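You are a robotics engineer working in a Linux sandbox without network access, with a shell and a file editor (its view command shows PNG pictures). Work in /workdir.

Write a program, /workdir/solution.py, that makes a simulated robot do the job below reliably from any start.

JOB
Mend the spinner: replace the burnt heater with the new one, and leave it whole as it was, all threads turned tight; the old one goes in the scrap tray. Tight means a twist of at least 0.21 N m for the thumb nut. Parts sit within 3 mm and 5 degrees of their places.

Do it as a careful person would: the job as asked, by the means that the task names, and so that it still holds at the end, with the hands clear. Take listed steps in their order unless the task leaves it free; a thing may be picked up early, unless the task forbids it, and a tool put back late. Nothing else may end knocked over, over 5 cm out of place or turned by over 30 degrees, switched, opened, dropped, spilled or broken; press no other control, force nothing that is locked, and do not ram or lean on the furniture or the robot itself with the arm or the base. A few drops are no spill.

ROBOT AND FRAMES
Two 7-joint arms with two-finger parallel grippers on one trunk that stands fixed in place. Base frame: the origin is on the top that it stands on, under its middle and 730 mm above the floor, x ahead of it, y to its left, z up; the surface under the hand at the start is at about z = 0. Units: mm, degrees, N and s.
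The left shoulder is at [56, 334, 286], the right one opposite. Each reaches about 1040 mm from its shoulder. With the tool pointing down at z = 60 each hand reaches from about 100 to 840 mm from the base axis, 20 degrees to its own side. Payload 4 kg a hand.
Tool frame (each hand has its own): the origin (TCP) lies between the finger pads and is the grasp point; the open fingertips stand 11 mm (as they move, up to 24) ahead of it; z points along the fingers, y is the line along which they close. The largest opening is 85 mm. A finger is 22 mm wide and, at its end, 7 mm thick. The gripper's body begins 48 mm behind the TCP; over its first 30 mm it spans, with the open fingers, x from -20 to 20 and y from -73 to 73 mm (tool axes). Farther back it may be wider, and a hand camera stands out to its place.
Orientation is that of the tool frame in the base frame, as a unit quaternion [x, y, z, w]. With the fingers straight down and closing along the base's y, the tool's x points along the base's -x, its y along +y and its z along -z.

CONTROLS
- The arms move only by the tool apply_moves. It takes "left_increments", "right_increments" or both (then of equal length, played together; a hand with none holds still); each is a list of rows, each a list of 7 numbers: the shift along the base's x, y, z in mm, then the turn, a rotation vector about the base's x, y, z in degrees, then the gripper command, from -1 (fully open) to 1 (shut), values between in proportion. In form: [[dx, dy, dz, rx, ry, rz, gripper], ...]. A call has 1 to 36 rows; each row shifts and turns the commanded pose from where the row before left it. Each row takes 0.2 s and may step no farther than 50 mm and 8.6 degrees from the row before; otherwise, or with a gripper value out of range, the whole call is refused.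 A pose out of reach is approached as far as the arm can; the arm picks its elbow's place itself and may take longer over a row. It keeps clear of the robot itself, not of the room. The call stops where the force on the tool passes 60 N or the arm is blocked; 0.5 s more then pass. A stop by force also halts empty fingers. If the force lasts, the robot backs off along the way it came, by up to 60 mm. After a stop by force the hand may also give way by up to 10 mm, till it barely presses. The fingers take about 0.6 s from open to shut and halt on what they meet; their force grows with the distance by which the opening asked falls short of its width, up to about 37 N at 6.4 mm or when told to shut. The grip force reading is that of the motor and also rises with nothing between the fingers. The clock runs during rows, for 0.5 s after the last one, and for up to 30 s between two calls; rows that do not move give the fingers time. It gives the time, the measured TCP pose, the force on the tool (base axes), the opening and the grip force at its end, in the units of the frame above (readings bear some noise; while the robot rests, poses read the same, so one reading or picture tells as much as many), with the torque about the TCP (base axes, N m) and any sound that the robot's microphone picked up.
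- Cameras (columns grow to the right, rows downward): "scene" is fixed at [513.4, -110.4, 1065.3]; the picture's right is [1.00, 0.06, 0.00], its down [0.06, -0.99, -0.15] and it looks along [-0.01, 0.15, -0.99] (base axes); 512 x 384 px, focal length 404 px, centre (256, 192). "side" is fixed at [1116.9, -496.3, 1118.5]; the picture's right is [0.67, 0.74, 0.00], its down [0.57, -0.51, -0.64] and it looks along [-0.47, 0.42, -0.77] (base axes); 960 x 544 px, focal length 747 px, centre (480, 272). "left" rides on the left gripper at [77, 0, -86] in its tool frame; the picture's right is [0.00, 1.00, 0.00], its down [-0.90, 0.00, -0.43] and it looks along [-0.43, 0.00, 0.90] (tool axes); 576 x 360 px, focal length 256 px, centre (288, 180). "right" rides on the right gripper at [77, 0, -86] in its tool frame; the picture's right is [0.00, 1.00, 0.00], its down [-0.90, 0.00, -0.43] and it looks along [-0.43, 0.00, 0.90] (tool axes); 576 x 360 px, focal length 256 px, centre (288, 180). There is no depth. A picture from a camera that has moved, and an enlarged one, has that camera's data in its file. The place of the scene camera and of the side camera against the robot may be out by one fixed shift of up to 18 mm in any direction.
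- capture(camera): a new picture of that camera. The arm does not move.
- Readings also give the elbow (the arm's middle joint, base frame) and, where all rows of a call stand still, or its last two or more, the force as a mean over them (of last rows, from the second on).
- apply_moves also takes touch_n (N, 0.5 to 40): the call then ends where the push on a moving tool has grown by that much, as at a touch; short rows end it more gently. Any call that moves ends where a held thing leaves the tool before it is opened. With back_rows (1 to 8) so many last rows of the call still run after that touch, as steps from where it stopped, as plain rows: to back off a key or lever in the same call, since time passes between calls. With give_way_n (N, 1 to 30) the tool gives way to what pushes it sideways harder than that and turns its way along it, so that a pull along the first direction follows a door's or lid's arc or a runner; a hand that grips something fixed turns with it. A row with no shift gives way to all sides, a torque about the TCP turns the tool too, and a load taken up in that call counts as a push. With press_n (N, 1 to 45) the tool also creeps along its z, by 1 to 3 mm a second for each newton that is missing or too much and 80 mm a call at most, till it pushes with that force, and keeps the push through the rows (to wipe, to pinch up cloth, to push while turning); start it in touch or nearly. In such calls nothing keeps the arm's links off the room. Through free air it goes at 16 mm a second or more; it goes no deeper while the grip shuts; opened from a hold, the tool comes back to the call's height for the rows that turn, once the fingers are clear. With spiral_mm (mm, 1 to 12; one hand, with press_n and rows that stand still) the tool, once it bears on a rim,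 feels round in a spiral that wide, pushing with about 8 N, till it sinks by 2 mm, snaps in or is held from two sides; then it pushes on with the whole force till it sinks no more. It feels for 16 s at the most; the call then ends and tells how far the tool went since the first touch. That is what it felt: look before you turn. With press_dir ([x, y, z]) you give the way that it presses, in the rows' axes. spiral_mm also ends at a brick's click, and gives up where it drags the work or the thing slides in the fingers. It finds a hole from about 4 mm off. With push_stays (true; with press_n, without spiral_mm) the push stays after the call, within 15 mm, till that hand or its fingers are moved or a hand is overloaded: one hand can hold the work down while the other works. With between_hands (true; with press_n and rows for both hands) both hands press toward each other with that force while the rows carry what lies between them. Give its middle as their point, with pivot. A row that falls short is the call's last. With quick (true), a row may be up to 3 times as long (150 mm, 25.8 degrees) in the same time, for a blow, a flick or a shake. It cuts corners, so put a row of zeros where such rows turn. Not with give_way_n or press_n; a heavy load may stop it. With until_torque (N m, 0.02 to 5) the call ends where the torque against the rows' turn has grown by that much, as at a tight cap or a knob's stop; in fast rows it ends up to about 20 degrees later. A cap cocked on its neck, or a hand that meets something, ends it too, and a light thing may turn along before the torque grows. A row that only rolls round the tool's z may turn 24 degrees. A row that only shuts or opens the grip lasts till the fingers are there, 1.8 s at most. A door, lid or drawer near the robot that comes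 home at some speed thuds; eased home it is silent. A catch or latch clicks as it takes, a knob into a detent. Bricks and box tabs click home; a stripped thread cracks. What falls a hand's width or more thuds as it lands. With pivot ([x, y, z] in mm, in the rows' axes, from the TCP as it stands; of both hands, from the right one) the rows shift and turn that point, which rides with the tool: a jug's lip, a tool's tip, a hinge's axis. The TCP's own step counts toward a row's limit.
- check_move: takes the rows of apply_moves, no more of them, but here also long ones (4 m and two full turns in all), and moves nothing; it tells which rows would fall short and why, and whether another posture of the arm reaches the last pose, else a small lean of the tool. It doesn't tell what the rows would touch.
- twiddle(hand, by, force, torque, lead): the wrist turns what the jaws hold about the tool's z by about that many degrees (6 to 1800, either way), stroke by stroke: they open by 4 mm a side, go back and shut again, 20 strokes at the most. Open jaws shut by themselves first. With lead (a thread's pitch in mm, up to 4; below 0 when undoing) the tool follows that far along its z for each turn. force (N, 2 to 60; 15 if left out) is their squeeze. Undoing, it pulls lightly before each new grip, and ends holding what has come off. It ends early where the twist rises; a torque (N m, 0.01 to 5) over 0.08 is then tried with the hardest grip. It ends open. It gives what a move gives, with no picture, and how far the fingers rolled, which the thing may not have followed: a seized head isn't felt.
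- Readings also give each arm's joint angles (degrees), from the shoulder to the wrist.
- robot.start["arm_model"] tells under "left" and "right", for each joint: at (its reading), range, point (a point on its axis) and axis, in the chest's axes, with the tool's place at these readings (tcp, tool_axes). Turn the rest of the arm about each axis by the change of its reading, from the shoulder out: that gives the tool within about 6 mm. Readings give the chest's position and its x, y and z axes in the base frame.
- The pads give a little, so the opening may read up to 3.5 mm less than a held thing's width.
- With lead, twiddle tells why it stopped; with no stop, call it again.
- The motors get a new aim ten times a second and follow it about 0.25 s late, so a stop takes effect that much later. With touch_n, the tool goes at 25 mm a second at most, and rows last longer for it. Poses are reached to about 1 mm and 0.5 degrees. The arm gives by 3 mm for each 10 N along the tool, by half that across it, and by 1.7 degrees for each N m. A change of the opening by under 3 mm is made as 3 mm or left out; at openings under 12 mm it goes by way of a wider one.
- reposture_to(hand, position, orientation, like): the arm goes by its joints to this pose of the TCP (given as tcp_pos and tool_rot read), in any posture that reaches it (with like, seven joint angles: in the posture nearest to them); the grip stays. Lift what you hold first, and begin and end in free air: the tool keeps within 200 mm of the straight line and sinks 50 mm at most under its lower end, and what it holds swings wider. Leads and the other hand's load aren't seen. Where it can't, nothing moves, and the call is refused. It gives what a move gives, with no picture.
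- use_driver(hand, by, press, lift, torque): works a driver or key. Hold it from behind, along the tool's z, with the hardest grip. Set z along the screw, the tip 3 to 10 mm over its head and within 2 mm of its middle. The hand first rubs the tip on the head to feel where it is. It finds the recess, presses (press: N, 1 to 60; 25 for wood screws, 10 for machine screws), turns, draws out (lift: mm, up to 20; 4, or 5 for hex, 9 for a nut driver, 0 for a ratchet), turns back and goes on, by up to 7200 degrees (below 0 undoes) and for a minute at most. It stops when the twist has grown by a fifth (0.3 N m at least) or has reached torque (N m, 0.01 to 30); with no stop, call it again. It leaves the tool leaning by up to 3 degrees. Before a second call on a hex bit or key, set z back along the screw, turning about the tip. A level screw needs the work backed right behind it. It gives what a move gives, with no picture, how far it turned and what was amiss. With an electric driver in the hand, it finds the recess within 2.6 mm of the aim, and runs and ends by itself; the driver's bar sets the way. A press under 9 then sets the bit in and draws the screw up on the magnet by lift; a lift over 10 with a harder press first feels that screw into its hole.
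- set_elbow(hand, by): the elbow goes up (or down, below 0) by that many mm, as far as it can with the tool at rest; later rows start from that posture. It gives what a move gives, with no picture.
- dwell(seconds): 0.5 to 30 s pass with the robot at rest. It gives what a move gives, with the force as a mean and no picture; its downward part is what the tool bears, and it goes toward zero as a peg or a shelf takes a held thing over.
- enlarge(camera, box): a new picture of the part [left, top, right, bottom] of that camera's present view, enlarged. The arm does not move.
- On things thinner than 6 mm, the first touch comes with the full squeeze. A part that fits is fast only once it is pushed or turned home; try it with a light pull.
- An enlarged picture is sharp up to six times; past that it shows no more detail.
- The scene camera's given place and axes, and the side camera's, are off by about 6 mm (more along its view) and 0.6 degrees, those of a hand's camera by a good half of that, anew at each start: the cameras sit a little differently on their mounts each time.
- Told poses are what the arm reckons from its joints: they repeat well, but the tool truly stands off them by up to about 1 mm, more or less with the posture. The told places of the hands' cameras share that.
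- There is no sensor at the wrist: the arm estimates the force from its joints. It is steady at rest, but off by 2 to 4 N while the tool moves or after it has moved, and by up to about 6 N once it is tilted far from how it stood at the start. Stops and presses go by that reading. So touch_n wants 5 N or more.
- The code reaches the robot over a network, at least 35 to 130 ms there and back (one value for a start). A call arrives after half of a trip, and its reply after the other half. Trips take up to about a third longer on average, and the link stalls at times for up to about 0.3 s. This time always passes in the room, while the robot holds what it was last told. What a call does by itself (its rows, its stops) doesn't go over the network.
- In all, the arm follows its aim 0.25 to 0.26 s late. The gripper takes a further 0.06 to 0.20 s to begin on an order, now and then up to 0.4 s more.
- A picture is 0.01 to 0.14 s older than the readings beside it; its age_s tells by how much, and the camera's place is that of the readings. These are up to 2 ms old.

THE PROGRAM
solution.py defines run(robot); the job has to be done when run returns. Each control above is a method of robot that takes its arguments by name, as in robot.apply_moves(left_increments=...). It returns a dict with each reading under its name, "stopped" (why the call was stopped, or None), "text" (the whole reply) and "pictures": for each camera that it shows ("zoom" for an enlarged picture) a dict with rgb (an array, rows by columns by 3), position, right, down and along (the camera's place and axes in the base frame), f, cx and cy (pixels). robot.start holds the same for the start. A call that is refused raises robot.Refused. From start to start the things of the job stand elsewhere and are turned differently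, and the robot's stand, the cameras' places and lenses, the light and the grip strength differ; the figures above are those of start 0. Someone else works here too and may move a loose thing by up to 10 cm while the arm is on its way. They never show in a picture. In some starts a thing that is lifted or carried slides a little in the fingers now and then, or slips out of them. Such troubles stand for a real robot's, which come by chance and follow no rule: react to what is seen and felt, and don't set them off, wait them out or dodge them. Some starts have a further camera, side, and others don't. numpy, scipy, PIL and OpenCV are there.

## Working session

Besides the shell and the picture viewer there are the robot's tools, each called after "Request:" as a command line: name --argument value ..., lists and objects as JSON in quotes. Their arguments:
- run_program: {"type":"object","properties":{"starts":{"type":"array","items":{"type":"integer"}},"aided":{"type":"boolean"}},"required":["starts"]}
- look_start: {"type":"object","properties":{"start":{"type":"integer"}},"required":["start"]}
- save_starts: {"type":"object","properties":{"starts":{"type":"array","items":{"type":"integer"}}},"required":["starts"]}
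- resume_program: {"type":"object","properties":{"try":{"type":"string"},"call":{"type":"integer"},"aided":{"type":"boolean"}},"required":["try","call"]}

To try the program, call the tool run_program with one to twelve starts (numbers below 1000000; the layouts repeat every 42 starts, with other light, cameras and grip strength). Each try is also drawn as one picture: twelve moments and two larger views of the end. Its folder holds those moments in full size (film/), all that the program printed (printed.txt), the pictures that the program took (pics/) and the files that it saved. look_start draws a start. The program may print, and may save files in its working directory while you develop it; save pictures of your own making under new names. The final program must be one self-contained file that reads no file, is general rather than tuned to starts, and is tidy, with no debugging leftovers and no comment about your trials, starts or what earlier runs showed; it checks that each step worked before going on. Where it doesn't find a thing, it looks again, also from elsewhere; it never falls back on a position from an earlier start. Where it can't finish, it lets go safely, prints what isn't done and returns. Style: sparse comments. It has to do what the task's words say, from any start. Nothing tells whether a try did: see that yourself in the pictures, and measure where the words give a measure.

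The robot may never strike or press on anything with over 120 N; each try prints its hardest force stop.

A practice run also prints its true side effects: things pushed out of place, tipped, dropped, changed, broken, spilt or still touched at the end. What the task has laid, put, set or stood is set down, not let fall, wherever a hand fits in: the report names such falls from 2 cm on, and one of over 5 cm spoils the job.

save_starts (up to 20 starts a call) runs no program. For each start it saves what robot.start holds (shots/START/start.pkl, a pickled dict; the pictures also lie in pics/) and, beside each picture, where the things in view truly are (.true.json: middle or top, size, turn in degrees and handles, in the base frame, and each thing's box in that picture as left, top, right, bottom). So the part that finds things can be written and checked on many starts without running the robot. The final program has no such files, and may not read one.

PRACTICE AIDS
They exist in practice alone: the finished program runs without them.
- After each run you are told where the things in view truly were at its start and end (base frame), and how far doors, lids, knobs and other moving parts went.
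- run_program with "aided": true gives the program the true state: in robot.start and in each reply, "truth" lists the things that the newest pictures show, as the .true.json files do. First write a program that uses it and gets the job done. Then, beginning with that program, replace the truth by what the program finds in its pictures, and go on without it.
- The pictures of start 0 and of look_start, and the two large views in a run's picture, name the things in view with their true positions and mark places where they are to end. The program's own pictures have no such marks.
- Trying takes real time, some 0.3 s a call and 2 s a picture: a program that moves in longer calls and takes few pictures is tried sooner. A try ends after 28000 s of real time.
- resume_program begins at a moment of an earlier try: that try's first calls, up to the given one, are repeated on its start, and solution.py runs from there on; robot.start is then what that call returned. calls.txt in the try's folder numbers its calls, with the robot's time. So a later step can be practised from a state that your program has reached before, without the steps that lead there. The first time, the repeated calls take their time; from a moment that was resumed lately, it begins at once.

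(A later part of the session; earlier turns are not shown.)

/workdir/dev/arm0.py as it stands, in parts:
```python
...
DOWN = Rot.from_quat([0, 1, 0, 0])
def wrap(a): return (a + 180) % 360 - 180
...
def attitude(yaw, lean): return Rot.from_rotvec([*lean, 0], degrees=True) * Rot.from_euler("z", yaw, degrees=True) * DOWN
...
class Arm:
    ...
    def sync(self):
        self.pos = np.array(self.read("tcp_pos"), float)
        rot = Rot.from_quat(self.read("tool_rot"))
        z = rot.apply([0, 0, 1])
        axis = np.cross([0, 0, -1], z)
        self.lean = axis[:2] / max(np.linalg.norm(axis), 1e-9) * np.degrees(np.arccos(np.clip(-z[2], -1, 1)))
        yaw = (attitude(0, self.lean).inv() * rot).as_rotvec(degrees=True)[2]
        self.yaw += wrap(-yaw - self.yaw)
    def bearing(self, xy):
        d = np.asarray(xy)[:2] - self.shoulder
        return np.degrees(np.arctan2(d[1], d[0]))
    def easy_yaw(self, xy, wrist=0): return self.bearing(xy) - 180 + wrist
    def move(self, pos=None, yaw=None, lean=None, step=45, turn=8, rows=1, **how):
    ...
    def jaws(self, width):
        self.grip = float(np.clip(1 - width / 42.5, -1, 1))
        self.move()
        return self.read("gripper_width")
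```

```bash
cd /workdir && for s in 1 4 8; do echo == $s; grep -B1 -e 'TRUTH thumb' runs/012_start$s/printed.txt | grep -v '^--' | paste - - | sed -E 's/ +/ /g; s/\[[-0-9., ]+\] (\[.*\])/\1/2' | cut -c1-260 | head -$([ $s = 4 ] && echo 20 || echo 9); grep -c SPIRAL runs/012_start$s/printed.txt; done
```

```text
== 1
t 131.8 [443. 4. 142. -18.91 0.47 0.04] at [443.1, 4.6, 138.0] F [2.0, 1.5, -10.9] Mz 0.07 w 27.2 [22.0, 40.7, -32.1, 87.2, 23.7, 59.0, 100.9] []	 TRUTH thumb nut [443. 4. 120.] 0 -33.0
t 145.8 [443. 4. 142.67 -18.91 0.31 0.19] at [442.4, 4.6, 141.5] F [-0.6, -0.1, -1.0] Mz -0.14 w 27.2 [21.2, 40.6, -33.1, 87.0, 23.8, 59.5, 101.0] []	 TRUTH thumb nut [443. 4. 120.] 1 -153.0
t 160.1 [443. 4. 143.33 -18.91 0.31 0.19] at [442.7, 3.6, 141.3] F [0.4, 0.3, -1.1] Mz -0.1 w 27.2 [20.8, 40.4, -33.5, 87.6, 24.0, 58.9, 100.8] []	 TRUTH thumb nut [443. 4. 124.] 1 87.0
t 164.5 [ 443. 4. 155. -138.91 0.31 0.19] at [442.5, 4.3, 154.1] F [-0.2, -0.5, -1.6] Mz -0.18 w 27.2 [38.8, 34.9, -3.3, 87.3, 2.0, 57.4, -1.4] []	 TRUTH thumb nut [442. 4. 137.] 1 -33.0
t 241.0 [ 393.26 -39.38 130. -139.04 0.19 -1.15] at [394.5, -39.3, 130.0] F [0.3, 0.1, 0.1] Mz 0.09 w 54.7 [48.8, 29.5, 10.7, 103.5, -6.5, 46.8, 6.0] []	 TRUTH thumb nut [392. -40. 58.] 0 -33.0
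t 251.1 [443. 4. 165. -18.91 0.19 -1.15] at [443.5, 3.8, 164.7] F [-0.1, 0.3, -2.1] Mz -0.15 w 27.2 [29.9, 35.4, -18.7, 86.7, 13.3, 59.2, 109.0] []	 TRUTH thumb nut [443. 4. 147.] 2 87.0
t 254.0 [443. 4. 131.5 -18.91 0.19 -1.15] at [442.8, 4.7, 137.5] F [0.9, -0.4, 0.2] Mz -0.09 w 27.2 [30.1, 37.5, -18.4, 88.6, 14.3, 55.4, 108.4] ["stopped in row 1 (right hand): the force on the tool changed by as much as was asked; the commanded pose now lies
t 255.6 [ 443. 4. 136.83 -258.91 0.19 -1.15] at [442.9, 4.8, 137.5] F [-0.3, 0.0, 0.4] Mz 0.11 w 27.2 [34.8, 36.7, -10.7, 88.4, 8.5, 55.1, 81.2] ['stopped in row 4 (right hand): the torque grew by the amount asked; the commanded pose is now the measured one']	
t 258.4 [442.9 4.8 137.5 -53.57 -0.14 -0.82] at [442.9, 4.8, 137.4] F [0.2, -0.4, -0.6] Mz 0.14 w 27.2 [35.3, 36.7, -9.9, 88.3, 7.9, 55.2, 78.3] []	 TRUTH thumb nut [443. 4. 119.] 0 52.0
1
== 4
t 137.6 [ 267. -136. 142. -16.86 -0.36 -0.06] at [267.0, -135.9, 136.9] F [1.5, 3.3, -9.4] Mz -0.04 w 27.2 [15.1, 15.8, -33.3, 129.0, 13.9, 38.5, 104.8] []	 TRUTH thumb nut [ 267. -136. 120.] 0 -91.0
t 151.5 [ 267. -136. 142.67 -16.86 0. 0. ] at [266.5, -136.0, 145.3] F [-1.9, -1.7, -1.9] Mz 0.04 w 27.2 [13.5, 14.8, -35.0, 128.2, 13.1, 40.4, 105.2] []	 TRUTH thumb nut [ 266. -136. 124.] 0 149.0
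t 156.0 [ 267. -136. 155. -136.86 0. 0. ] at [266.6, -136.0, 158.5] F [-1.3, -0.9, -1.3] Mz 0.12 w 27.2 [30.4, 10.4, -14.1, 127.6, 3.5, 42.2, -3.6] []	 TRUTH thumb nut [ 266. -136. 137.] 0 29.0
t 239.4 [ 218.84 -181.13 130. -136.93 -0.06 -0.15] at [219.1, -181.3, 129.9] F [-3.0, 1.3, 1.5] Mz 0.13 w 55.7 [-4.2, 12.6, -53.7, 139.4, 18.3, 34.5, -21.0] []	 TRUTH thumb nut [ 218. -182. 58.] 0 29.0
t 248.9 [ 267. -136. 165. -16.86 -0.06 -0.15] at [268.2, -135.3, 164.9] F [-2.7, 0.6, -0.1] Mz -0.04 w 27.2 [-15.7, 41.4, -90.3, 125.4, 47.2, 64.6, 63.4] []	 TRUTH thumb nut [ 268. -135. 148.] 0 149.0
t 251.9 [ 267. -136. 130.5 -16.86 -0.06 -0.15] at [267.1, -135.9, 136.6] F [-2.3, 1.4, 2.0] Mz 0.32 w 27.2 [-12.5, 42.9, -85.2, 128.2, 51.4, 60.3, 60.2] ["stopped in row 1 (right hand): the force on the tool changed by as much as was asked; the commanded pose 
t 256.5 [ 267. -136. 135.93 -256.86 -0.06 -0.15] at [267.0, -136.0, 136.0] F [-7.1, 1.8, 0.8] Mz 0.2 w 27.2 [24.4, 14.2, -21.9, 129.5, 8.7, 37.3, -129.9] []	 TRUTH thumb nut [ 267. -136. 119.] 0 -92.0
t 268.9 [ 267. -136. 135.27 -256.86 -0.06 -0.15] at [266.9, -135.3, 135.8] F [-4.7, -1.5, 1.2] Mz 0.06 w 26.9 [26.5, 14.1, -19.5, 129.5, 7.7, 37.3, -128.7] []	 TRUTH thumb nut [ 267. -136. 118.] 0 28.0
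t 280.1 [ 267. -136. 134.6 -256.86 -0.06 -0.15] at [267.0, -135.3, 136.3] F [-7.0, 0.2, 1.1] Mz 0.09 w 26.9 [26.1, 14.2, -20.0, 129.3, 7.9, 37.6, -128.9] []	 TRUTH thumb nut [ 267. -136. 118.] 0 148.0
t 291.5 [ 267. -136. 133.93 -256.86 -0.06 -0.15] at [267.1, -135.3, 136.0] F [-5.2, 0.5, 1.0] Mz 0.05 w 26.9 [25.5, 14.3, -21.0, 129.3, 8.5, 37.6, -129.7] []	 TRUTH thumb nut [ 267. -136. 117.] 0 -92.0
t 302.9 [ 267. -136. 133.27 -256.86 -0.06 -0.15] at [267.0, -135.1, 136.1] F [-6.1, -0.1, 1.5] Mz 0.15 w 27.2 [25.8, 14.2, -20.4, 129.4, 8.0, 37.5, -129.0] []	 TRUTH thumb nut [ 267. -136. 116.] 0 27.0
t 315.1 [ 267. -136. 132.6 -256.86 0.19 -0.26] at [266.8, -135.1, 136.1] F [-9.3, 1.8, 9.9] Mz 0.04 w 27.2 [27.6, 13.9, -18.6, 129.7, 7.7, 37.0, -129.2] []	 TRUTH thumb nut [ 267. -136. 116.] 0 147.0
t 328.9 [ 267. -136. 131.93 -256.86 0.19 -0.26] at [266.9, -135.3, 131.6] F [-3.6, -0.9, 1.4] Mz 0.05 w 26.9 [29.8, 14.3, -16.0, 130.1, 7.1, 36.0, -128.4] []	 TRUTH thumb nut [ 267. -136. 115.] 0 -93.0
t 343.1 [ 267. -136. 131.27 -256.86 0.19 -0.26] at [266.6, -135.1, 132.2] F [-2.8, -0.5, -2.4] Mz 0.1 w 27.2 [24.3, 14.8, -22.4, 130.0, 9.6, 36.2, -108.1] ['stopped in row 19 (right hand): the torque grew by the amount asked; the commanded pose is now the meas
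t 345.9 [ 266.6 -135.1 132.2 -237.26 0.3 -0.41] at [266.6, -135.1, 132.2] F [-1.6, 0.6, -1.9] Mz 0.22 w 27.2 [25.0, 14.7, -21.6, 130.0, 9.3, 36.2, -110.5] []	 TRUTH thumb nut [ 267. -136. 114.] 0 48.0
t 347.2 [ 266.6 -135.1 132.2 -240.26 0.3 -0.41] at [266.7, -135.1, 132.2] F [-1.9, 0.7, -1.0] Mz 0.12 w 27.2 [25.7, 14.6, -20.8, 130.0, 9.0, 36.2, -113.4] []	 TRUTH thumb nut [ 267. -136. 114.] 0 44.0
t 348.5 [ 266.6 -135.1 132.2 -243.26 0.3 -0.41] at [266.7, -135.1, 132.2] F [-2.6, 0.5, -1.1] Mz 0.16 w 27.2 [26.3, 14.6, -20.1, 130.0, 8.7, 36.2, -115.9] []	 TRUTH thumb nut [ 267. -136. 114.] 0 41.0
t 349.8 [ 266.6 -135.1 132.2 -246.26 0.3 -0.41] at [266.8, -135.0, 132.2] F [-2.2, 0.2, -1.8] Mz 0.26 w 27.2 [27.0, 14.5, -19.3, 130.0, 8.3, 36.2, -118.7] []	 TRUTH thumb nut [ 267. -136. 114.] 0 38.0
t 351.0 [ 266.6 -135.1 132.2 -249.26 0.3 -0.41] at [266.8, -135.0, 132.2] F [-2.4, 0.5, -1.1] Mz 0.2 w 27.2 [27.6, 14.4, -18.5, 130.0, 8.0, 36.2, -121.2] []	 TRUTH thumb nut [ 267. -136. 114.] 0 35.0
t 352.3 [ 266.6 -135.1 132.2 -252.26 0.3 -0.41] at [266.8, -135.0, 132.2] F [-1.5, 0.6, -1.7] Mz 0.17 w 27.2 [28.3, 14.4, -17.7, 130.0, 7.7, 36.2, -124.0] []	 TRUTH thumb nut [ 267. -136. 114.] 0 32.0
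1
== 8
t 132.8 [438. 7. 142. -18.28 0.29 0.36] at [438.1, 6.4, 140.4] F [-1.0, 1.8, -1.6] Mz 0.02 w 27.5 [22.0, 40.5, -32.7, 87.2, 23.5, 59.5, 101.3] []	 TRUTH thumb nut [438. 6. 123.] 0 16.0
t 137.2 [ 438. 7. 155. -138.28 0.29 0.36] at [437.7, 7.3, 154.1] F [-1.0, 0.4, 0.7] Mz 0.12 w 27.5 [39.7, 34.7, -2.8, 87.7, 1.6, 57.3, -0.7] []	 TRUTH thumb nut [438. 7. 137.] 0 -103.0
t 211.8 [ 388.74 -36.92 130. -138.28 0. 0. ] at [388.6, -38.5, 129.5] F [-1.3, -0.7, 0.1] Mz 0.09 w 54.8 [39.2, 29.5, -3.0, 103.2, 1.7, 47.0, -1.3] []	 TRUTH thumb nut [389. -37. 58.] 0 -103.0
t 220.4 [438. 7. 165. -18.28 0. 0. ] at [439.2, 5.4, 164.7] F [-1.1, -0.9, 1.1] Mz 0.16 w 27.5 [21.7, 38.5, -33.0, 85.6, 22.1, 62.5, 102.6] []	 TRUTH thumb nut [438. 5. 148.] 1 17.0
t 223.4 [438. 9. 130.5 -18.28 0. 0. ] at [438.2, 6.7, 136.6] F [0.4, 0.0, 0.0] Mz 0.11 w 27.5 [22.3, 40.6, -32.1, 87.7, 23.5, 58.6, 101.2] ["stopped in row 1 (right hand): the force on the tool changed by as much as was asked; the commanded pose now lies on th
t 227.9 [ 438. 7. 135.93 -258.28 0. 0. ] at [437.7, 7.0, 135.7] F [-1.4, 3.9, -5.4] Mz 0.11 w 27.5 [60.5, 38.4, 31.0, 89.8, -22.2, 57.8, -101.5] []	 TRUTH thumb nut [438. 7. 119.] 0 138.0
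t 236.4 [ 438. 7. 135.27 -258.28 0. 0. ] at [438.7, 5.8, 136.7] F [-1.6, 0.3, 1.5] Mz 0.04 w 27.5 [25.4, 39.2, -26.2, 87.9, 18.9, 57.4, 79.9] ['stopped in row 3 (right hand): the torque grew by the amount asked; the commanded pose is now the measured one']	 TR
t 239.2 [438.7 5.8 136.7 -46.43 0.23 0.28] at [438.6, 5.6, 136.6] F [0.0, -0.5, -0.4] Mz 0.03 w 27.5 [25.8, 39.1, -25.5, 87.9, 18.3, 57.3, 77.5] []	 TRUTH thumb nut [438. 7. 119.] 0 110.0
t 240.4 [438.7 5.8 136.7 -49.43 0.23 0.28] at [438.7, 5.6, 136.6] F [0.3, -0.5, 0.8] Mz 0.13 w 27.5 [26.3, 39.1, -24.8, 87.6, 17.7, 57.5, 75.0] []	 TRUTH thumb nut [438. 7. 119.] 0 107.0
0
```

```bash
cd /workdir; ls; ls runs dev; cat dev/arm0.py; sed -n 1,400p solution.py | tail -n 260
```

```text
dev
pics
runs
shots
solution.py
start0
dev:
a.png
arm0.py
base.py
m.png
m1.png
m2.png
mf.py
mont.py
table.py

runs:
004_start0
005_start0
006_start0
007_start0
008_start0
009_start0
010_start0
011_start0
012_start1
012_start38
012_start4
012_start8
import pickle, time
import numpy as np
from scipy.spatial.transform import Rotation as Rot
np.set_printoptions(precision=2,suppress=True,linewidth=200)
DOWN = Rot.from_quat([0, 1, 0, 0])
def wrap(a): return (a + 180) % 360 - 180
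def heading(deg): return np.array([np.cos(np.radians(deg)), np.sin(np.radians(deg))])
def attitude(yaw, lean): return Rot.from_rotvec([*lean, 0], degrees=True) * Rot.from_euler("z", yaw, degrees=True) * DOWN
class Lost(Exception): pass
class Arm:
    def __init__(self, robot, hand):
        self.robot, self.hand, self.last = robot, hand, robot.start
        self.shoulder = np.array(robot.start["arm_model"][hand]["point"][0][:2])
        self.yaw, self.grip = 0.0, -1.0
        self.sync()
    def read(self, name): return self.last[f"{self.hand}_{name}"]
    def sync(self):
        self.pos = np.array(self.read("tcp_pos"), float)
        rot = Rot.from_quat(self.read("tool_rot"))
        z = rot.apply([0, 0, 1])
        axis = np.cross([0, 0, -1], z)
        self.lean = axis[:2] / max(np.linalg.norm(axis), 1e-9) * np.degrees(np.arccos(np.clip(-z[2], -1, 1)))
        yaw = (attitude(0, self.lean).inv() * rot).as_rotvec(degrees=True)[2]
        self.yaw += wrap(-yaw - self.yaw)
    def bearing(self, xy):
        d = np.asarray(xy)[:2] - self.shoulder
        return np.degrees(np.arctan2(d[1], d[0]))
    def easy_yaw(self, xy, wrist=0): return self.bearing(xy) - 180 + wrist
    def move(self, pos=None, yaw=None, lean=None, step=45, turn=8, rows=1, **how):
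        a = np.r_[self.pos, self.yaw, self.lean]
        b = np.r_[self.pos if pos is None else pos, self.yaw if yaw is None else yaw, self.lean if lean is None else lean]
        d = b - a
        n = int(max(rows, np.ceil(np.linalg.norm(d[:3]) / step), np.ceil((abs(d[3]) + np.linalg.norm(d[4:])) / turn - 1e-3)))
        way = [a + d * k / n for k in range(n + 1)]
        rots = [attitude(w[3], w[4:]) for w in way]
        steps = [[*map(float, d[:3] / n), *map(float, (r1 * r0.inv()).as_rotvec(degrees=True)), self.grip] for r0, r1 in zip(rots, rots[1:])]
        for k in range(0, n, 36):
            self.last = self.robot.apply_moves(**{f"{self.hand}_increments": steps[k:k + 36]}, **how)
            w = way[min(k + 36, n)]
            self.pos, self.yaw, self.lean = w[:3].copy(), w[3], w[4:].copy()
            extra=[l for l in self.last['text'].split('\n') if not l.startswith(('left_','chest','right_','t:','right joints','left joints'))]
            print('t',self.last['t'],b,'at',self.read('tcp_pos'),'F',self.read('contact_force'),'Mz',self.read('moment')[2],'w',self.read('gripper_width'),self.read('joint angles'),[e[:130] for e in extra])
            if self.last["stopped"] or np.linalg.norm(self.pos - self.read("tcp_pos")) > 4 or how.get('press_n'):
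                got = np.array(self.read("tcp_pos"))
                if how.get("touch_n") and not d[3:].any():
                    self.pos = a[:3] + d[:3] * ((got - a[:3]) @ d[:3]) / (d[:3] @ d[:3])
                else:
                    self.yaw=(a[3]+b[3])/2
                    self.sync()
                return False
        return True
    def jaws(self, width):
        self.grip = float(np.clip(1 - width / 42.5, -1, 1))
        self.move()
        return self.read("gripper_width")
import pickle, time
import numpy as np
from scipy.spatial.transform import Rotation as Rot
np.set_printoptions(precision=2,suppress=True,linewidth=200)
DOWN = Rot.from_quat([0, 1, 0, 0])
def wrap(a): return (a + 180) % 360 - 180
def heading(deg): return np.array([np.cos(np.radians(deg)), np.sin(np.radians(deg))])
def attitude(yaw, lean): return Rot.from_rotvec([*lean, 0], degrees=True) * Rot.from_euler("z", yaw, degrees=True) * DOWN
class Lost(Exception): pass
class Arm:
    def __init__(self, robot, hand):
        self.robot, self.hand, self.last = robot, hand, robot.start
        self.shoulder = np.array(robot.start["arm_model"][hand]["point"][0][:2])
        self.yaw, self.grip = 0.0, -1.0
        self.sync()
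    def read(self, name): return self.last[f"{self.hand}_{name}"]
    def sync(self):
        self.pos = np.array(self.read("tcp_pos"), float)
        rot = Rot.from_quat(self.read("tool_rot"))
        z = rot.apply([0, 0, 1])
        axis = np.cross([0, 0, -1], z)
        self.lean = axis[:2] / max(np.linalg.norm(axis), 1e-9) * np.degrees(np.arccos(np.clip(-z[2], -1, 1)))
        yaw = (attitude(0, self.lean).inv() * rot).as_rotvec(degrees=True)[2]
        self.yaw += wrap(-yaw - self.yaw)
    def bearing(self, xy):
        d = np.asarray(xy)[:2] - self.shoulder
        return np.degrees(np.arctan2(d[1], d[0]))
    def easy_yaw(self, xy, wrist=0): return self.bearing(xy) - 180 + wrist
    def move(self, pos=None, yaw=None, lean=None, step=45, turn=8, rows=1, **how):
        a = np.r_[self.pos, self.yaw, self.lean]
        b = np.r_[self.pos if pos is None else pos, self.yaw if yaw is None else yaw, self.lean if lean is None else lean]
        d = b - a
        n = int(max(rows, np.ceil(np.linalg.norm(d[:3]) / step), np.ceil((abs(d[3]) + np.linalg.norm(d[4:])) / turn - 1e-3)))
        way = [a + d * k / n for k in range(n + 1)]
        rots = [attitude(w[3], w[4:]) for w in way]
        steps = [[*map(float, d[:3] / n), *map(float, (r1 * r0.inv()).as_rotvec(degrees=True)), self.grip] for r0, r1 in zip(rots, rots[1:])]
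        for k in range(0, n, 36):
            self.last = self.robot.apply_moves(**{f"{self.hand}_increments": steps[k:k + 36]}, **how)
            w = way[min(k + 36, n)]
            self.pos, self.yaw, self.lean = w[:3].copy(), w[3], w[4:].copy()
            extra=[l for l in self.last['text'].split('\n') if not l.startswith(('left_','chest','right_','t:','right joints','left joints'))]
            print('t',self.last['t'],b,'at',self.read('tcp_pos'),'F',self.read('contact_force'),'Mz',self.read('moment')[2],'w',self.read('gripper_width'),self.read('joint angles'),[e[:130] for e in extra])
            if self.last["stopped"] or np.linalg.norm(self.pos - self.read("tcp_pos")) > 4 or how.get('press_n'):
                got = np.array(self.read("tcp_pos"))
                if how.get("touch_n") and not d[3:].any():
                    self.pos = a[:3] + d[:3] * ((got - a[:3]) @ d[:3]) / (d[:3] @ d[:3])
                else:
                    self.yaw=(a[3]+b[3])/2
                    self.sync()
                return False
        return True
    def jaws(self, width):
        self.grip = float(np.clip(1 - width / 42.5, -1, 1))
        self.move()
        return self.read("gripper_width")
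def run(robot):
    L,A=Arm(robot,'left'),Arm(robot,'right')
    T={}; cnt=[0]
    def note(r):
        for t in r.get('truth') or []: T[t['name']]=t
    note(robot.start)
    def snap(tag,at=None,span=None,cam='right'):
        if at is None: r=robot.capture(camera=cam); p=r['pictures'][cam]
        else:
            R=attitude(A.yaw,A.lean); q=R.inv().apply(np.array(at)-A.pos)-[77,0,-87]
            d=q@[-.431,0,.902]; u=288+256*q[1]/d; v=180+256*(q@[-.902,0,-.431])/d
            hh=max(30,256*span/2/d); u=np.clip(u,hh*1.6,576-hh*1.6); v=np.clip(v,hh,360-hh)
            r=robot.enlarge(camera=cam,box=[int(u-hh*1.6),int(v-hh),int(u+hh*1.6),int(v+hh)]); p=r['pictures']['zoom']
        note(r); cnt[0]+=1
        pickle.dump(dict(pic=dict(p),truth=r.get('truth'),pos=A.pos,yaw=A.yaw,lean=A.lean,read={k:v for k,v in A.last.items() if k not in('pictures','truth')}),open('%03d_%s.pkl'%(cnt[0],tag),'wb'))
    def tr(n):
        t=T[n]; c=np.array(t.get('centre',t.get('top'))); print('   TRUTH',n,c,t.get('tilt'),t.get('yaw')); return c
    L.move([*L.pos[:2],420]); L.move([330,450,420])
    A.last=L.last; A.move([*A.pos[:2],420])
    snap('scene',cam='scene')
    M=tr('hire floss maker')[:2]; y0=A.easy_yaw(M); out=heading(A.bearing(M))
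    A.last=robot.reposture_to(hand='right',position=[*map(float,M),400],orientation=[float(v) for v in attitude(y0,[0,0]).as_quat()],like=[float(A.bearing(M)),30,0,70,0,80,0])
    A.yaw=y0; A.sync(); print(A.last['text'])
    A.move([*M,400],y0,[0,0]); snap('high'); snap('scene',cam='scene')
    M=tr('hire floss maker')[:2]
    for z,w in ((290,0),(200,120),(165,0),(165,-120)):
        A.move([*M,z],y0+w); A.move(); snap('calf'); snap('cal',[*M,105],90)
    M=tr('hire floss maker')[:2]
    A.move([*M,165],y0-120); A.jaws(42); z=131
    A.move([*M,z])
    for k in range(12):
        A.jaws(0); A.move([*M,z+240/360],y0+120,turn=12); z+=240/360
        if k>=8:
            A.move([*M,z+5],step=1.5); snap('pull',[*M,125],80); 
            if tr('thumb nut')[2]>122: break
            A.move([*M,z])
        A.jaws(42); A.move(yaw=y0-120,turn=12)
    def held(n,w):
        if abs(A.read('gripper_width')-w)>3:
            print('LOST',n); robot.dwell(seconds=3); A.move([*A.pos[:2],300]); snap('lost'); snap('lostscene',cam='scene'); tr(n); raise Lost()
    def carry(n,w,*a,**k):
        A.move(*a,step=35,**k); held(n,w)
    def inhand(n,tag):
        snap(tag,A.pos+attitude(A.yaw,A.lean).apply([0,0,12]),90); c=tr(n); print('   INHAND',attitude(A.yaw,A.lean).inv().apply(c-A.pos)); return c
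    try:
        carry('thumb nut',27,[*M,155]); carry('thumb nut',27,yaw=y0); inhand('thumb nut','nuthand')
        PN=M-out*66; PL=M+out*68
        carry('thumb nut',27,[*PN,155]); carry('thumb nut',27,[*PN,85]); A.move([*PN,68],touch_n=6); A.jaws(50); A.move([*PN,160]); snap('nutbowl',[*PN,60],80)
        A.move([*M,160]); snap('lidon',[*M,100],90); A.jaws(55); A.move([*M,114]); A.jaws(0); inhand('spinner lid','lidhand')
        A.move([*M,160],step=8); held('spinner lid',34); inhand('spinner lid','lidhand')
        carry('spinner lid',34,[*PL,160]); carry('spinner lid',34,[*PL,95]); A.move([*PL,75],touch_n=6); A.jaws(60); A.move([*PL,160]); snap('lidbowl',[*PL,65],90)
        S=tr('scrap tray')[:2]; dist=np.linalg.norm(S-A.shoulder); th=float(np.degrees(np.arcsin(np.clip((dist-690)/310,0,.65))))
        def lean(xy,th): o=heading(A.bearing(xy)); return np.array([o[1],-o[0]])*th
        A.move([*M,160]); snap('oldon',[*M,80],90); A.jaws(80); A.move([*M,160],lean=lean(M,th)); 
        tz=attitude(A.yaw,A.lean).apply([0,0,1]); A.move(np.r_[M,71]-tz*12); A.jaws(0); inhand('burnt heater','oldhand')
        A.move(A.pos+[0,0,75],step=15); held('burnt heater',56); inhand('burnt heater','oldhand')
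        ys=A.easy_yaw(S); tz=attitude(ys,lean(S,th)).apply([0,0,1])
        carry('burnt heater',56,np.r_[S,145]-tz*12,ys,lean(S,th)); snap('scrapview'); inhand('burnt heater','oldhand'); S=tr('scrap tray')[:2]
        carry('burnt heater',56,np.r_[S,35]-tz*12); A.move(np.r_[S,10]-tz*12,touch_n=6); A.jaws(80); A.move(A.pos+[0,0,100]); snap('scrapdone'); tr('burnt heater')
        A.move([*M,220],y0,[0,0]); snap('emptyf'); snap('empty',[*M,80],110)
        N=tr('new heater')[:2]; d=M-N; yn=A.easy_yaw(N); yn+=np.clip(wrap(np.degrees(np.arctan2(d[1],d[0]))+180-yn),-130,130)
        A.move([*N,220],yn); snap('newf'); N=tr('new heater')[:2]; A.move([*N,100]); snap('new',[*N,20],100); N=tr('new heater')[:2]; A.move([*N,100]); A.move([*N,30]); A.jaws(0); inhand('new heater','newhand')
        carry('new heater',56,[*N,160]); carry('new heater',56,[*M,160],y0); c=inhand('new heater','newhand'); snap('newover')
        M=tr('hire floss maker')[:2]
        def insert(n,w,c,zc):
            o=A.pos-c; o[:2]*=np.linalg.norm(o[:2])>1.5
            A.move(np.r_[M+o[:2],A.pos[2]]); A.move(np.r_[M,zc-6]+o,touch_n=6); held(n,w)
            if A.pos[2]-o[2]>zc+2.5:
                print('SPIRAL'); A.move(rows=3,press_n=8,spiral_mm=4); A.move(np.r_[A.pos[:2],zc-6+o[2]],touch_n=6)
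            tr(n)
        insert('new heater',56,c,71); A.jaws(75); A.move([*M,160]); snap('newon',[*M,80],90); tr('new heater')
        A.move([*PL,160]); A.move([*PL,130]); snap('lidbowl',[*PL,65],90); P=tr('spinner lid'); A.jaws(55); A.move([*P[:2],130]); A.move([*P[:2],84]); A.jaws(0)
        carry('spinner lid',34,[*P[:2],165]); carry('spinner lid',34,[*M,165]); c=inhand('spinner lid','lidhand'); snap('lidover')
        insert('spinner lid',34,c,92); A.jaws(55); A.move([*M,160]); snap('lidon',[*M,100],90); tr('spinner lid')
        A.move([*PN,160]); A.move([*PN,130]); snap('nutbowl',[*PN,60],80); P=tr('thumb nut'); A.jaws(50); A.move([*P[:2],130]); A.move([*P[:2],75]); A.jaws(0)
        carry('thumb nut',27,[*P[:2],165]); carry('thumb nut',27,[*M,165],y0+120); c=inhand('thumb nut','nuthand'); snap('nutover',[*M,115],90)
        insert('thumb nut',27,c,119.5); z=A.pos[2]
        for k in range(12):
            ok=A.move([*M,z-240/360],y0-120,turn=12 if k<8 else 4,until_torque=0.25); z-=240/360
            snap('screw',[*M,120],80); tr('thumb nut')
            if not ok: break
            A.jaws(42); A.move(yaw=y0+120,turn=12); A.jaws(0)
        print('TIGHT?'); A.last=robot.dwell(seconds=1); print(A.read('moment'))
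        for k in range(14):
            A.move(yaw=A.yaw-3,turn=1); snap('screw',[*M,120],80); tr('thumb nut'); tr('hire floss maker')
        A.jaws(60); A.move([*M,200]); snap('end',[*M,105],90)
    except Lost: pass
```

View /workdir/start0/pics/000_scene.png

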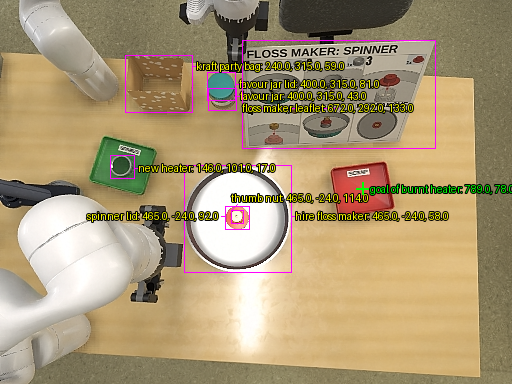

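```bash
cd /workdir; ls runs/012_start1 runs/008_start0 runs/005_start0 | head -150; cat shots/0/pics/000_scene.true.json | head -80
```

```text
runs/005_start0:
a0.pkl
a0.png
a0z.pkl
a0z.png
a1.pkl
a1.png
a1z.pkl
a1z.png
a2.pkl
a2.png
a2z.pkl
a2z.png
a3.pkl
a3.png
calls.txt
film
film.png
pics
printed.txt
solution.py

runs/008_start0:
a.pkl
a.png
af.pkl
af.png
b.pkl
b.png
bf.pkl
bf.png
c.pkl
c.png
calls.txt
cf.pkl
cf.png
d.pkl
d.png
df.pkl
df.png
e.pkl
e.png
ef.pkl
ef.png
f.pkl
f.png
ff.pkl
ff.png
film
film.png
g.pkl
g.png
gf.pkl
gf.png
h.pkl
h.png
hf.pkl
hf.png
i.pkl
i.png
if.pkl
if.png
j.pkl
j.png
jf.pkl
jf.png
k.pkl
k.png
kf.pkl
kf.png
l.pkl
l.png
lf.pkl
lf.png
m.pkl
m.png
mf.pkl
mf.png
pics
printed.txt
solution.py

runs/012_start1:
001_scene.pkl
002_high.pkl
003_scene.pkl
004_calf.pkl
005_cal.pkl
006_calf.pkl
007_cal.pkl
008_calf.pkl
009_cal.pkl
010_calf.pkl
011_cal.pkl
012_pull.pkl
013_pull.pkl
014_pull.pkl
015_nuthand.pkl
016_nutbowl.pkl
017_lidon.pkl
018_lidhand.pkl
019_lidhand.pkl
020_lidbowl.pkl
021_oldon.pkl
022_oldhand.pkl
023_oldhand.pkl
024_scrapview.pkl
025_oldhand.pkl
026_scrapdone.pkl
027_emptyf.pkl
028_empty.pkl
029_newf.pkl
030_new.pkl
031_newhand.pkl
032_newhand.pkl
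033_newover.pkl
034_newon.pkl
035_lidbowl.pkl
036_lidhand.pkl
037_lidover.pkl
038_lidon.pkl
039_nutbowl.pkl
040_nuthand.pkl
041_nutover.pkl
042_screw.pkl
043_screw.pkl
044_screw.pkl
045_screw.pkl
046_screw.pkl
047_screw.pkl
048_screw.pkl
049_screw.pkl
050_screw.pkl
051_screw.pkl
052_screw.pkl
053_screw.pkl
054_screw.pkl
055_screw.pkl
056_screw.pkl
057_end.pkl
calls.txt
film
film.png
pics
printed.txt
solution.py
{"time_s": 0.0, "things": [{"name": "hire floss maker", "centre": [465.0, -24.0, 58.0], "size": [256.0, 256.0, 115.0], "yaw": 31.0, "tilt": 0, "foot_top_z": [0.0, 115.0], "box": [184, 165, 291, 272]}, {"name": "new heater", "centre": [146.0, 101.0, 17.0], "size": [56.0, 56.0, 26.0], "yaw": -12.0, "tilt": 0, "foot_top_z": [4.0, 30.0], "box": [110, 155, 134, 178]}, {"name": "spinner lid", "centre": [465.0, -24.0, 92.0], "size": [58.0, 58.0, 26.0], "yaw": 31.0, "tilt": 0, "foot_top_z": [79.0, 105.0], "box": [225, 206, 249, 229]}, {"name": "thumb nut", "centre": [465.0, -24.0, 114.0], "size": [28.0, 28.0, 17.0], "yaw": 31.0, "tilt": 0, "foot_top_z": [105.0, 122.0], "box": [231, 210, 243, 223]}, {"name": "burnt heater", "centre": [465.0, -24.0, 71.0], "size": [56.0, 56.0, 26.0], "yaw": 31.0, "tilt": 0, "foot_top_z": [58.0, 84.0]}, {"name": "scrap tray", "top": [789.0, 78.0, 4.0], "size": [136.0, 116.0], "yaw": 11.0}, {"name": "favour jar lid", "centre": [400.0, 315.0, 81.0], "size": [71.0, 71.0, 14.0], "yaw": -180.0, "tilt": 0, "foot_top_z": [74.0, 88.0], "box": [207, 72, 235, 100]}, {"name": "favour jar", "centre": [400.0, 315.0, 43.0], "size": [72.0, 71.0, 85.0], "yaw": -180.0, "tilt": 0, "foot_top_z": [0.0, 85.0], "box": [208, 88, 236, 110]}, {"name": "floss maker leaflet", "centre": [672.0, 292.0, 133.0], "size": [420.0, 193.0, 265.0], "yaw": 6.0, "tilt": 0, "foot_top_z":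 [0.0, 265.0], "box": [242, 40, 435, 148]}, {"name": "kraft party bag", "centre": [240.0, 315.0, 59.0], "corners": [[175.0, 358.0, 1.0], [175.0, 272.0, 131.0], [305.0, 272.0, 131.0], [305.0, 357.0, 34.0]], "top_z": 131.0, "box": [125, 55, 192, 112]}]}
```

View /workdir/start0/pics/000_side.png

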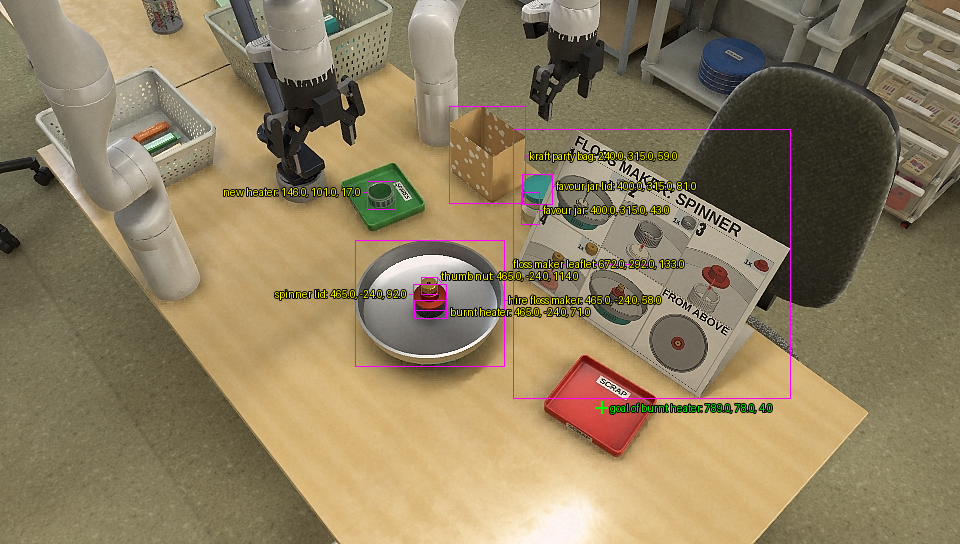

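```bash
cd /workdir; cp solution.py dev/collect0.py; sed -i "s/^            print('t',self.last/            LOG('t',self.last/" dev/arm0.py; sed -i "s/^class Lost(Exception): pass/class Lost(Exception): pass\n_f=open('log.txt','w')\ndef LOG(*a): print(*a,file=_f,flush=True)/" dev/arm0.py
cat > dev/exp1.py <<'EOF'
def run(robot):
    L,A=Arm(robot,'left'),Arm(robot,'right')
    T={}
    def note(r):
        for t in r.get('truth') or []: T[t['name']]=t
    note(robot.start)
    def tr(n):
        t=T[n]; c=np.array(t.get('centre',t.get('top'))); return c
    L.move([*L.pos[:2],420]); L.move([330,450,420])
    A.last=L.last; A.move([*A.pos[:2],420])
    note(robot.capture(camera='scene'))
    M=tr('hire floss maker')[:2]; y0=A.easy_yaw(M)
    A.last=robot.reposture_to(hand='right',position=[*map(float,M),400],orientation=[float(v) for v in attitude(y0,[0,0]).as_quat()],like=[float(A.bearing(M)),30,0,70,0,80,0])
    A.yaw=y0; A.sync()
    A.move([*M,165],y0,[0,0]); note(robot.capture(camera='right')); M=tr('hire floss maker')[:2]
    A.move([*M,165]); A.jaws(42); A.move([*M,131])
    def rec(tag):
        r=robot.dwell(seconds=0.5); A.last=r
        note(robot.capture(camera='right'))
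        q=Rot.from_quat(r['right_tool_rot']); yw=(q*DOWN.inv()).as_rotvec(degrees=True)[2]
        LOG('REC',tag,'cmd %.1f'%wrap(A.yaw-y0),'tool %.1f'%wrap(yw-y0),'nut',T['thumb nut']['yaw'],T['thumb nut']['centre'],'mach',T['hire floss maker']['yaw'],'M',r['right_moment'],'F',r['right_mean force'],'w',r['right_gripper_width'],r['right_grasp_force'])
        return r
    LOG(rec('open')['text']); A.jaws(0); rec('shut')
    for k in range(24):
        A.move(yaw=A.yaw+(2 if k<12 else 6),turn=2); rec('undo')
    for k in range(70):
        A.move(yaw=A.yaw-(6 if k<8 else 3),turn=2); r=rec('do')
        if abs(r['right_moment'][2])>1.3: break
    A.jaws(50); rec('open'); A.move([*M,200])
EOF
cat dev/arm0.py dev/exp1.py > solution.py
```

```text
(no output)
```

Request:
run_program --starts '[0,1]' --aided true

```text
start 0: the program ran to its end; ended at 217 s after 301 calls; force stops 0; side effects: none; picture: runs/013_start0/film.png
truly, at the start (base frame, mm): hire floss maker middle [465.0, -24.0, 58.0], turned 31.0 degrees; new heater middle [146.0, 101.0, 17.0], turned -12.0 degrees; spinner lid middle [465.0, -24.0, 92.0], turned 31.0 degrees; thumb nut middle [465.0, -24.0, 114.0], turned 31.0 degrees; burnt heater middle [465.0, -24.0, 71.0], turned 31.0 degrees; scrap tray top [789.0, 78.0, 4.0], turned 11.0 degrees; favour jar lid middle [400.0, 315.0, 81.0], turned -180.0 degrees; favour jar middle [400.0, 315.0, 43.0], turned -180.0 degrees; floss maker leaflet middle [672.0, 292.0, 133.0], turned 6.0 degrees; kraft party bag middle [240.0, 315.0, 59.0]
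truly, at the end (base frame, mm): hire floss maker middle [465.0, -24.0, 58.0], turned 31.0 degrees; new heater middle [146.0, 101.0, 17.0], turned -12.0 degrees; spinner lid middle [465.0, -24.0, 92.0], turned 31.0 degrees; thumb nut middle [465.0, -24.0, 114.0], turned 31.0 degrees; burnt heater middle [465.0, -24.0, 71.0], turned 31.0 degrees; scrap tray top [789.0, 78.0, 4.0], turned 11.0 degrees; favour jar lid middle [400.0, 315.0, 81.0], turned -180.0 degrees; favour jar middle [400.0, 315.0, 43.0], turned -180.0 degrees; floss maker leaflet middle [672.0, 292.0, 133.0], turned 6.0 degrees; scrap tray middle [789.0, 78.0, 11.0], turned 11.0 degrees; spares tray middle [147.0, 104.0, 11.0], turned -12.0 degrees; kraft party bag middle [240.0, 315.0, 59.0]

start 1: the program ran to its end; ended at 221 s after 301 calls; force stops 0; side effects: none; picture: runs/013_start1/film.png
truly, at the start (base frame, mm): hire floss maker middle [443.0, 4.0, 58.0], turned -22.0 degrees; new heater middle [168.0, 55.0, 17.0], turned 9.0 degrees; spinner lid middle [443.0, 4.0, 92.0], turned -22.0 degrees; thumb nut middle [443.0, 4.0, 114.0], turned -22.0 degrees; burnt heater middle [443.0, 4.0, 71.0], turned -22.0 degrees; scrap tray top [767.0, 19.0, 4.0], turned 7.0 degrees; favour jar lid middle [400.0, 315.0, 81.0], turned -180.0 degrees; favour jar middle [400.0, 315.0, 43.0], turned -180.0 degrees; kraft party bag middle [240.0, 315.0, 59.0]; spares tray middle [167.0, 59.0, 11.0], turned 9.0 degrees; floss maker leaflet middle [750.0, 298.0, 133.0], turned 4.0 degrees
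truly, at the end (base frame, mm): hire floss maker middle [443.0, 4.0, 58.0], turned -22.0 degrees; new heater middle [168.0, 55.0, 17.0], turned 9.0 degrees; spinner lid middle [443.0, 4.0, 92.0], turned -22.0 degrees; thumb nut middle [443.0, 4.0, 114.0], turned -22.0 degrees; burnt heater middle [443.0, 4.0, 71.0], turned -22.0 degrees; scrap tray top [767.0, 19.0, 4.0], turned 7.0 degrees; favour jar lid middle [400.0, 315.0, 81.0], turned -180.0 degrees; spares tray middle [167.0, 59.0, 11.0], turned 9.0 degrees; favour jar middle [400.0, 315.0, 43.0], turned -180.0 degrees; scrap tray middle [767.0, 19.0, 11.0], turned 7.0 degrees; kraft party bag middle [240.0, 315.0, 59.0]; floss maker leaflet middle [750.0, 298.0, 133.0], turned 4.0 degrees
```

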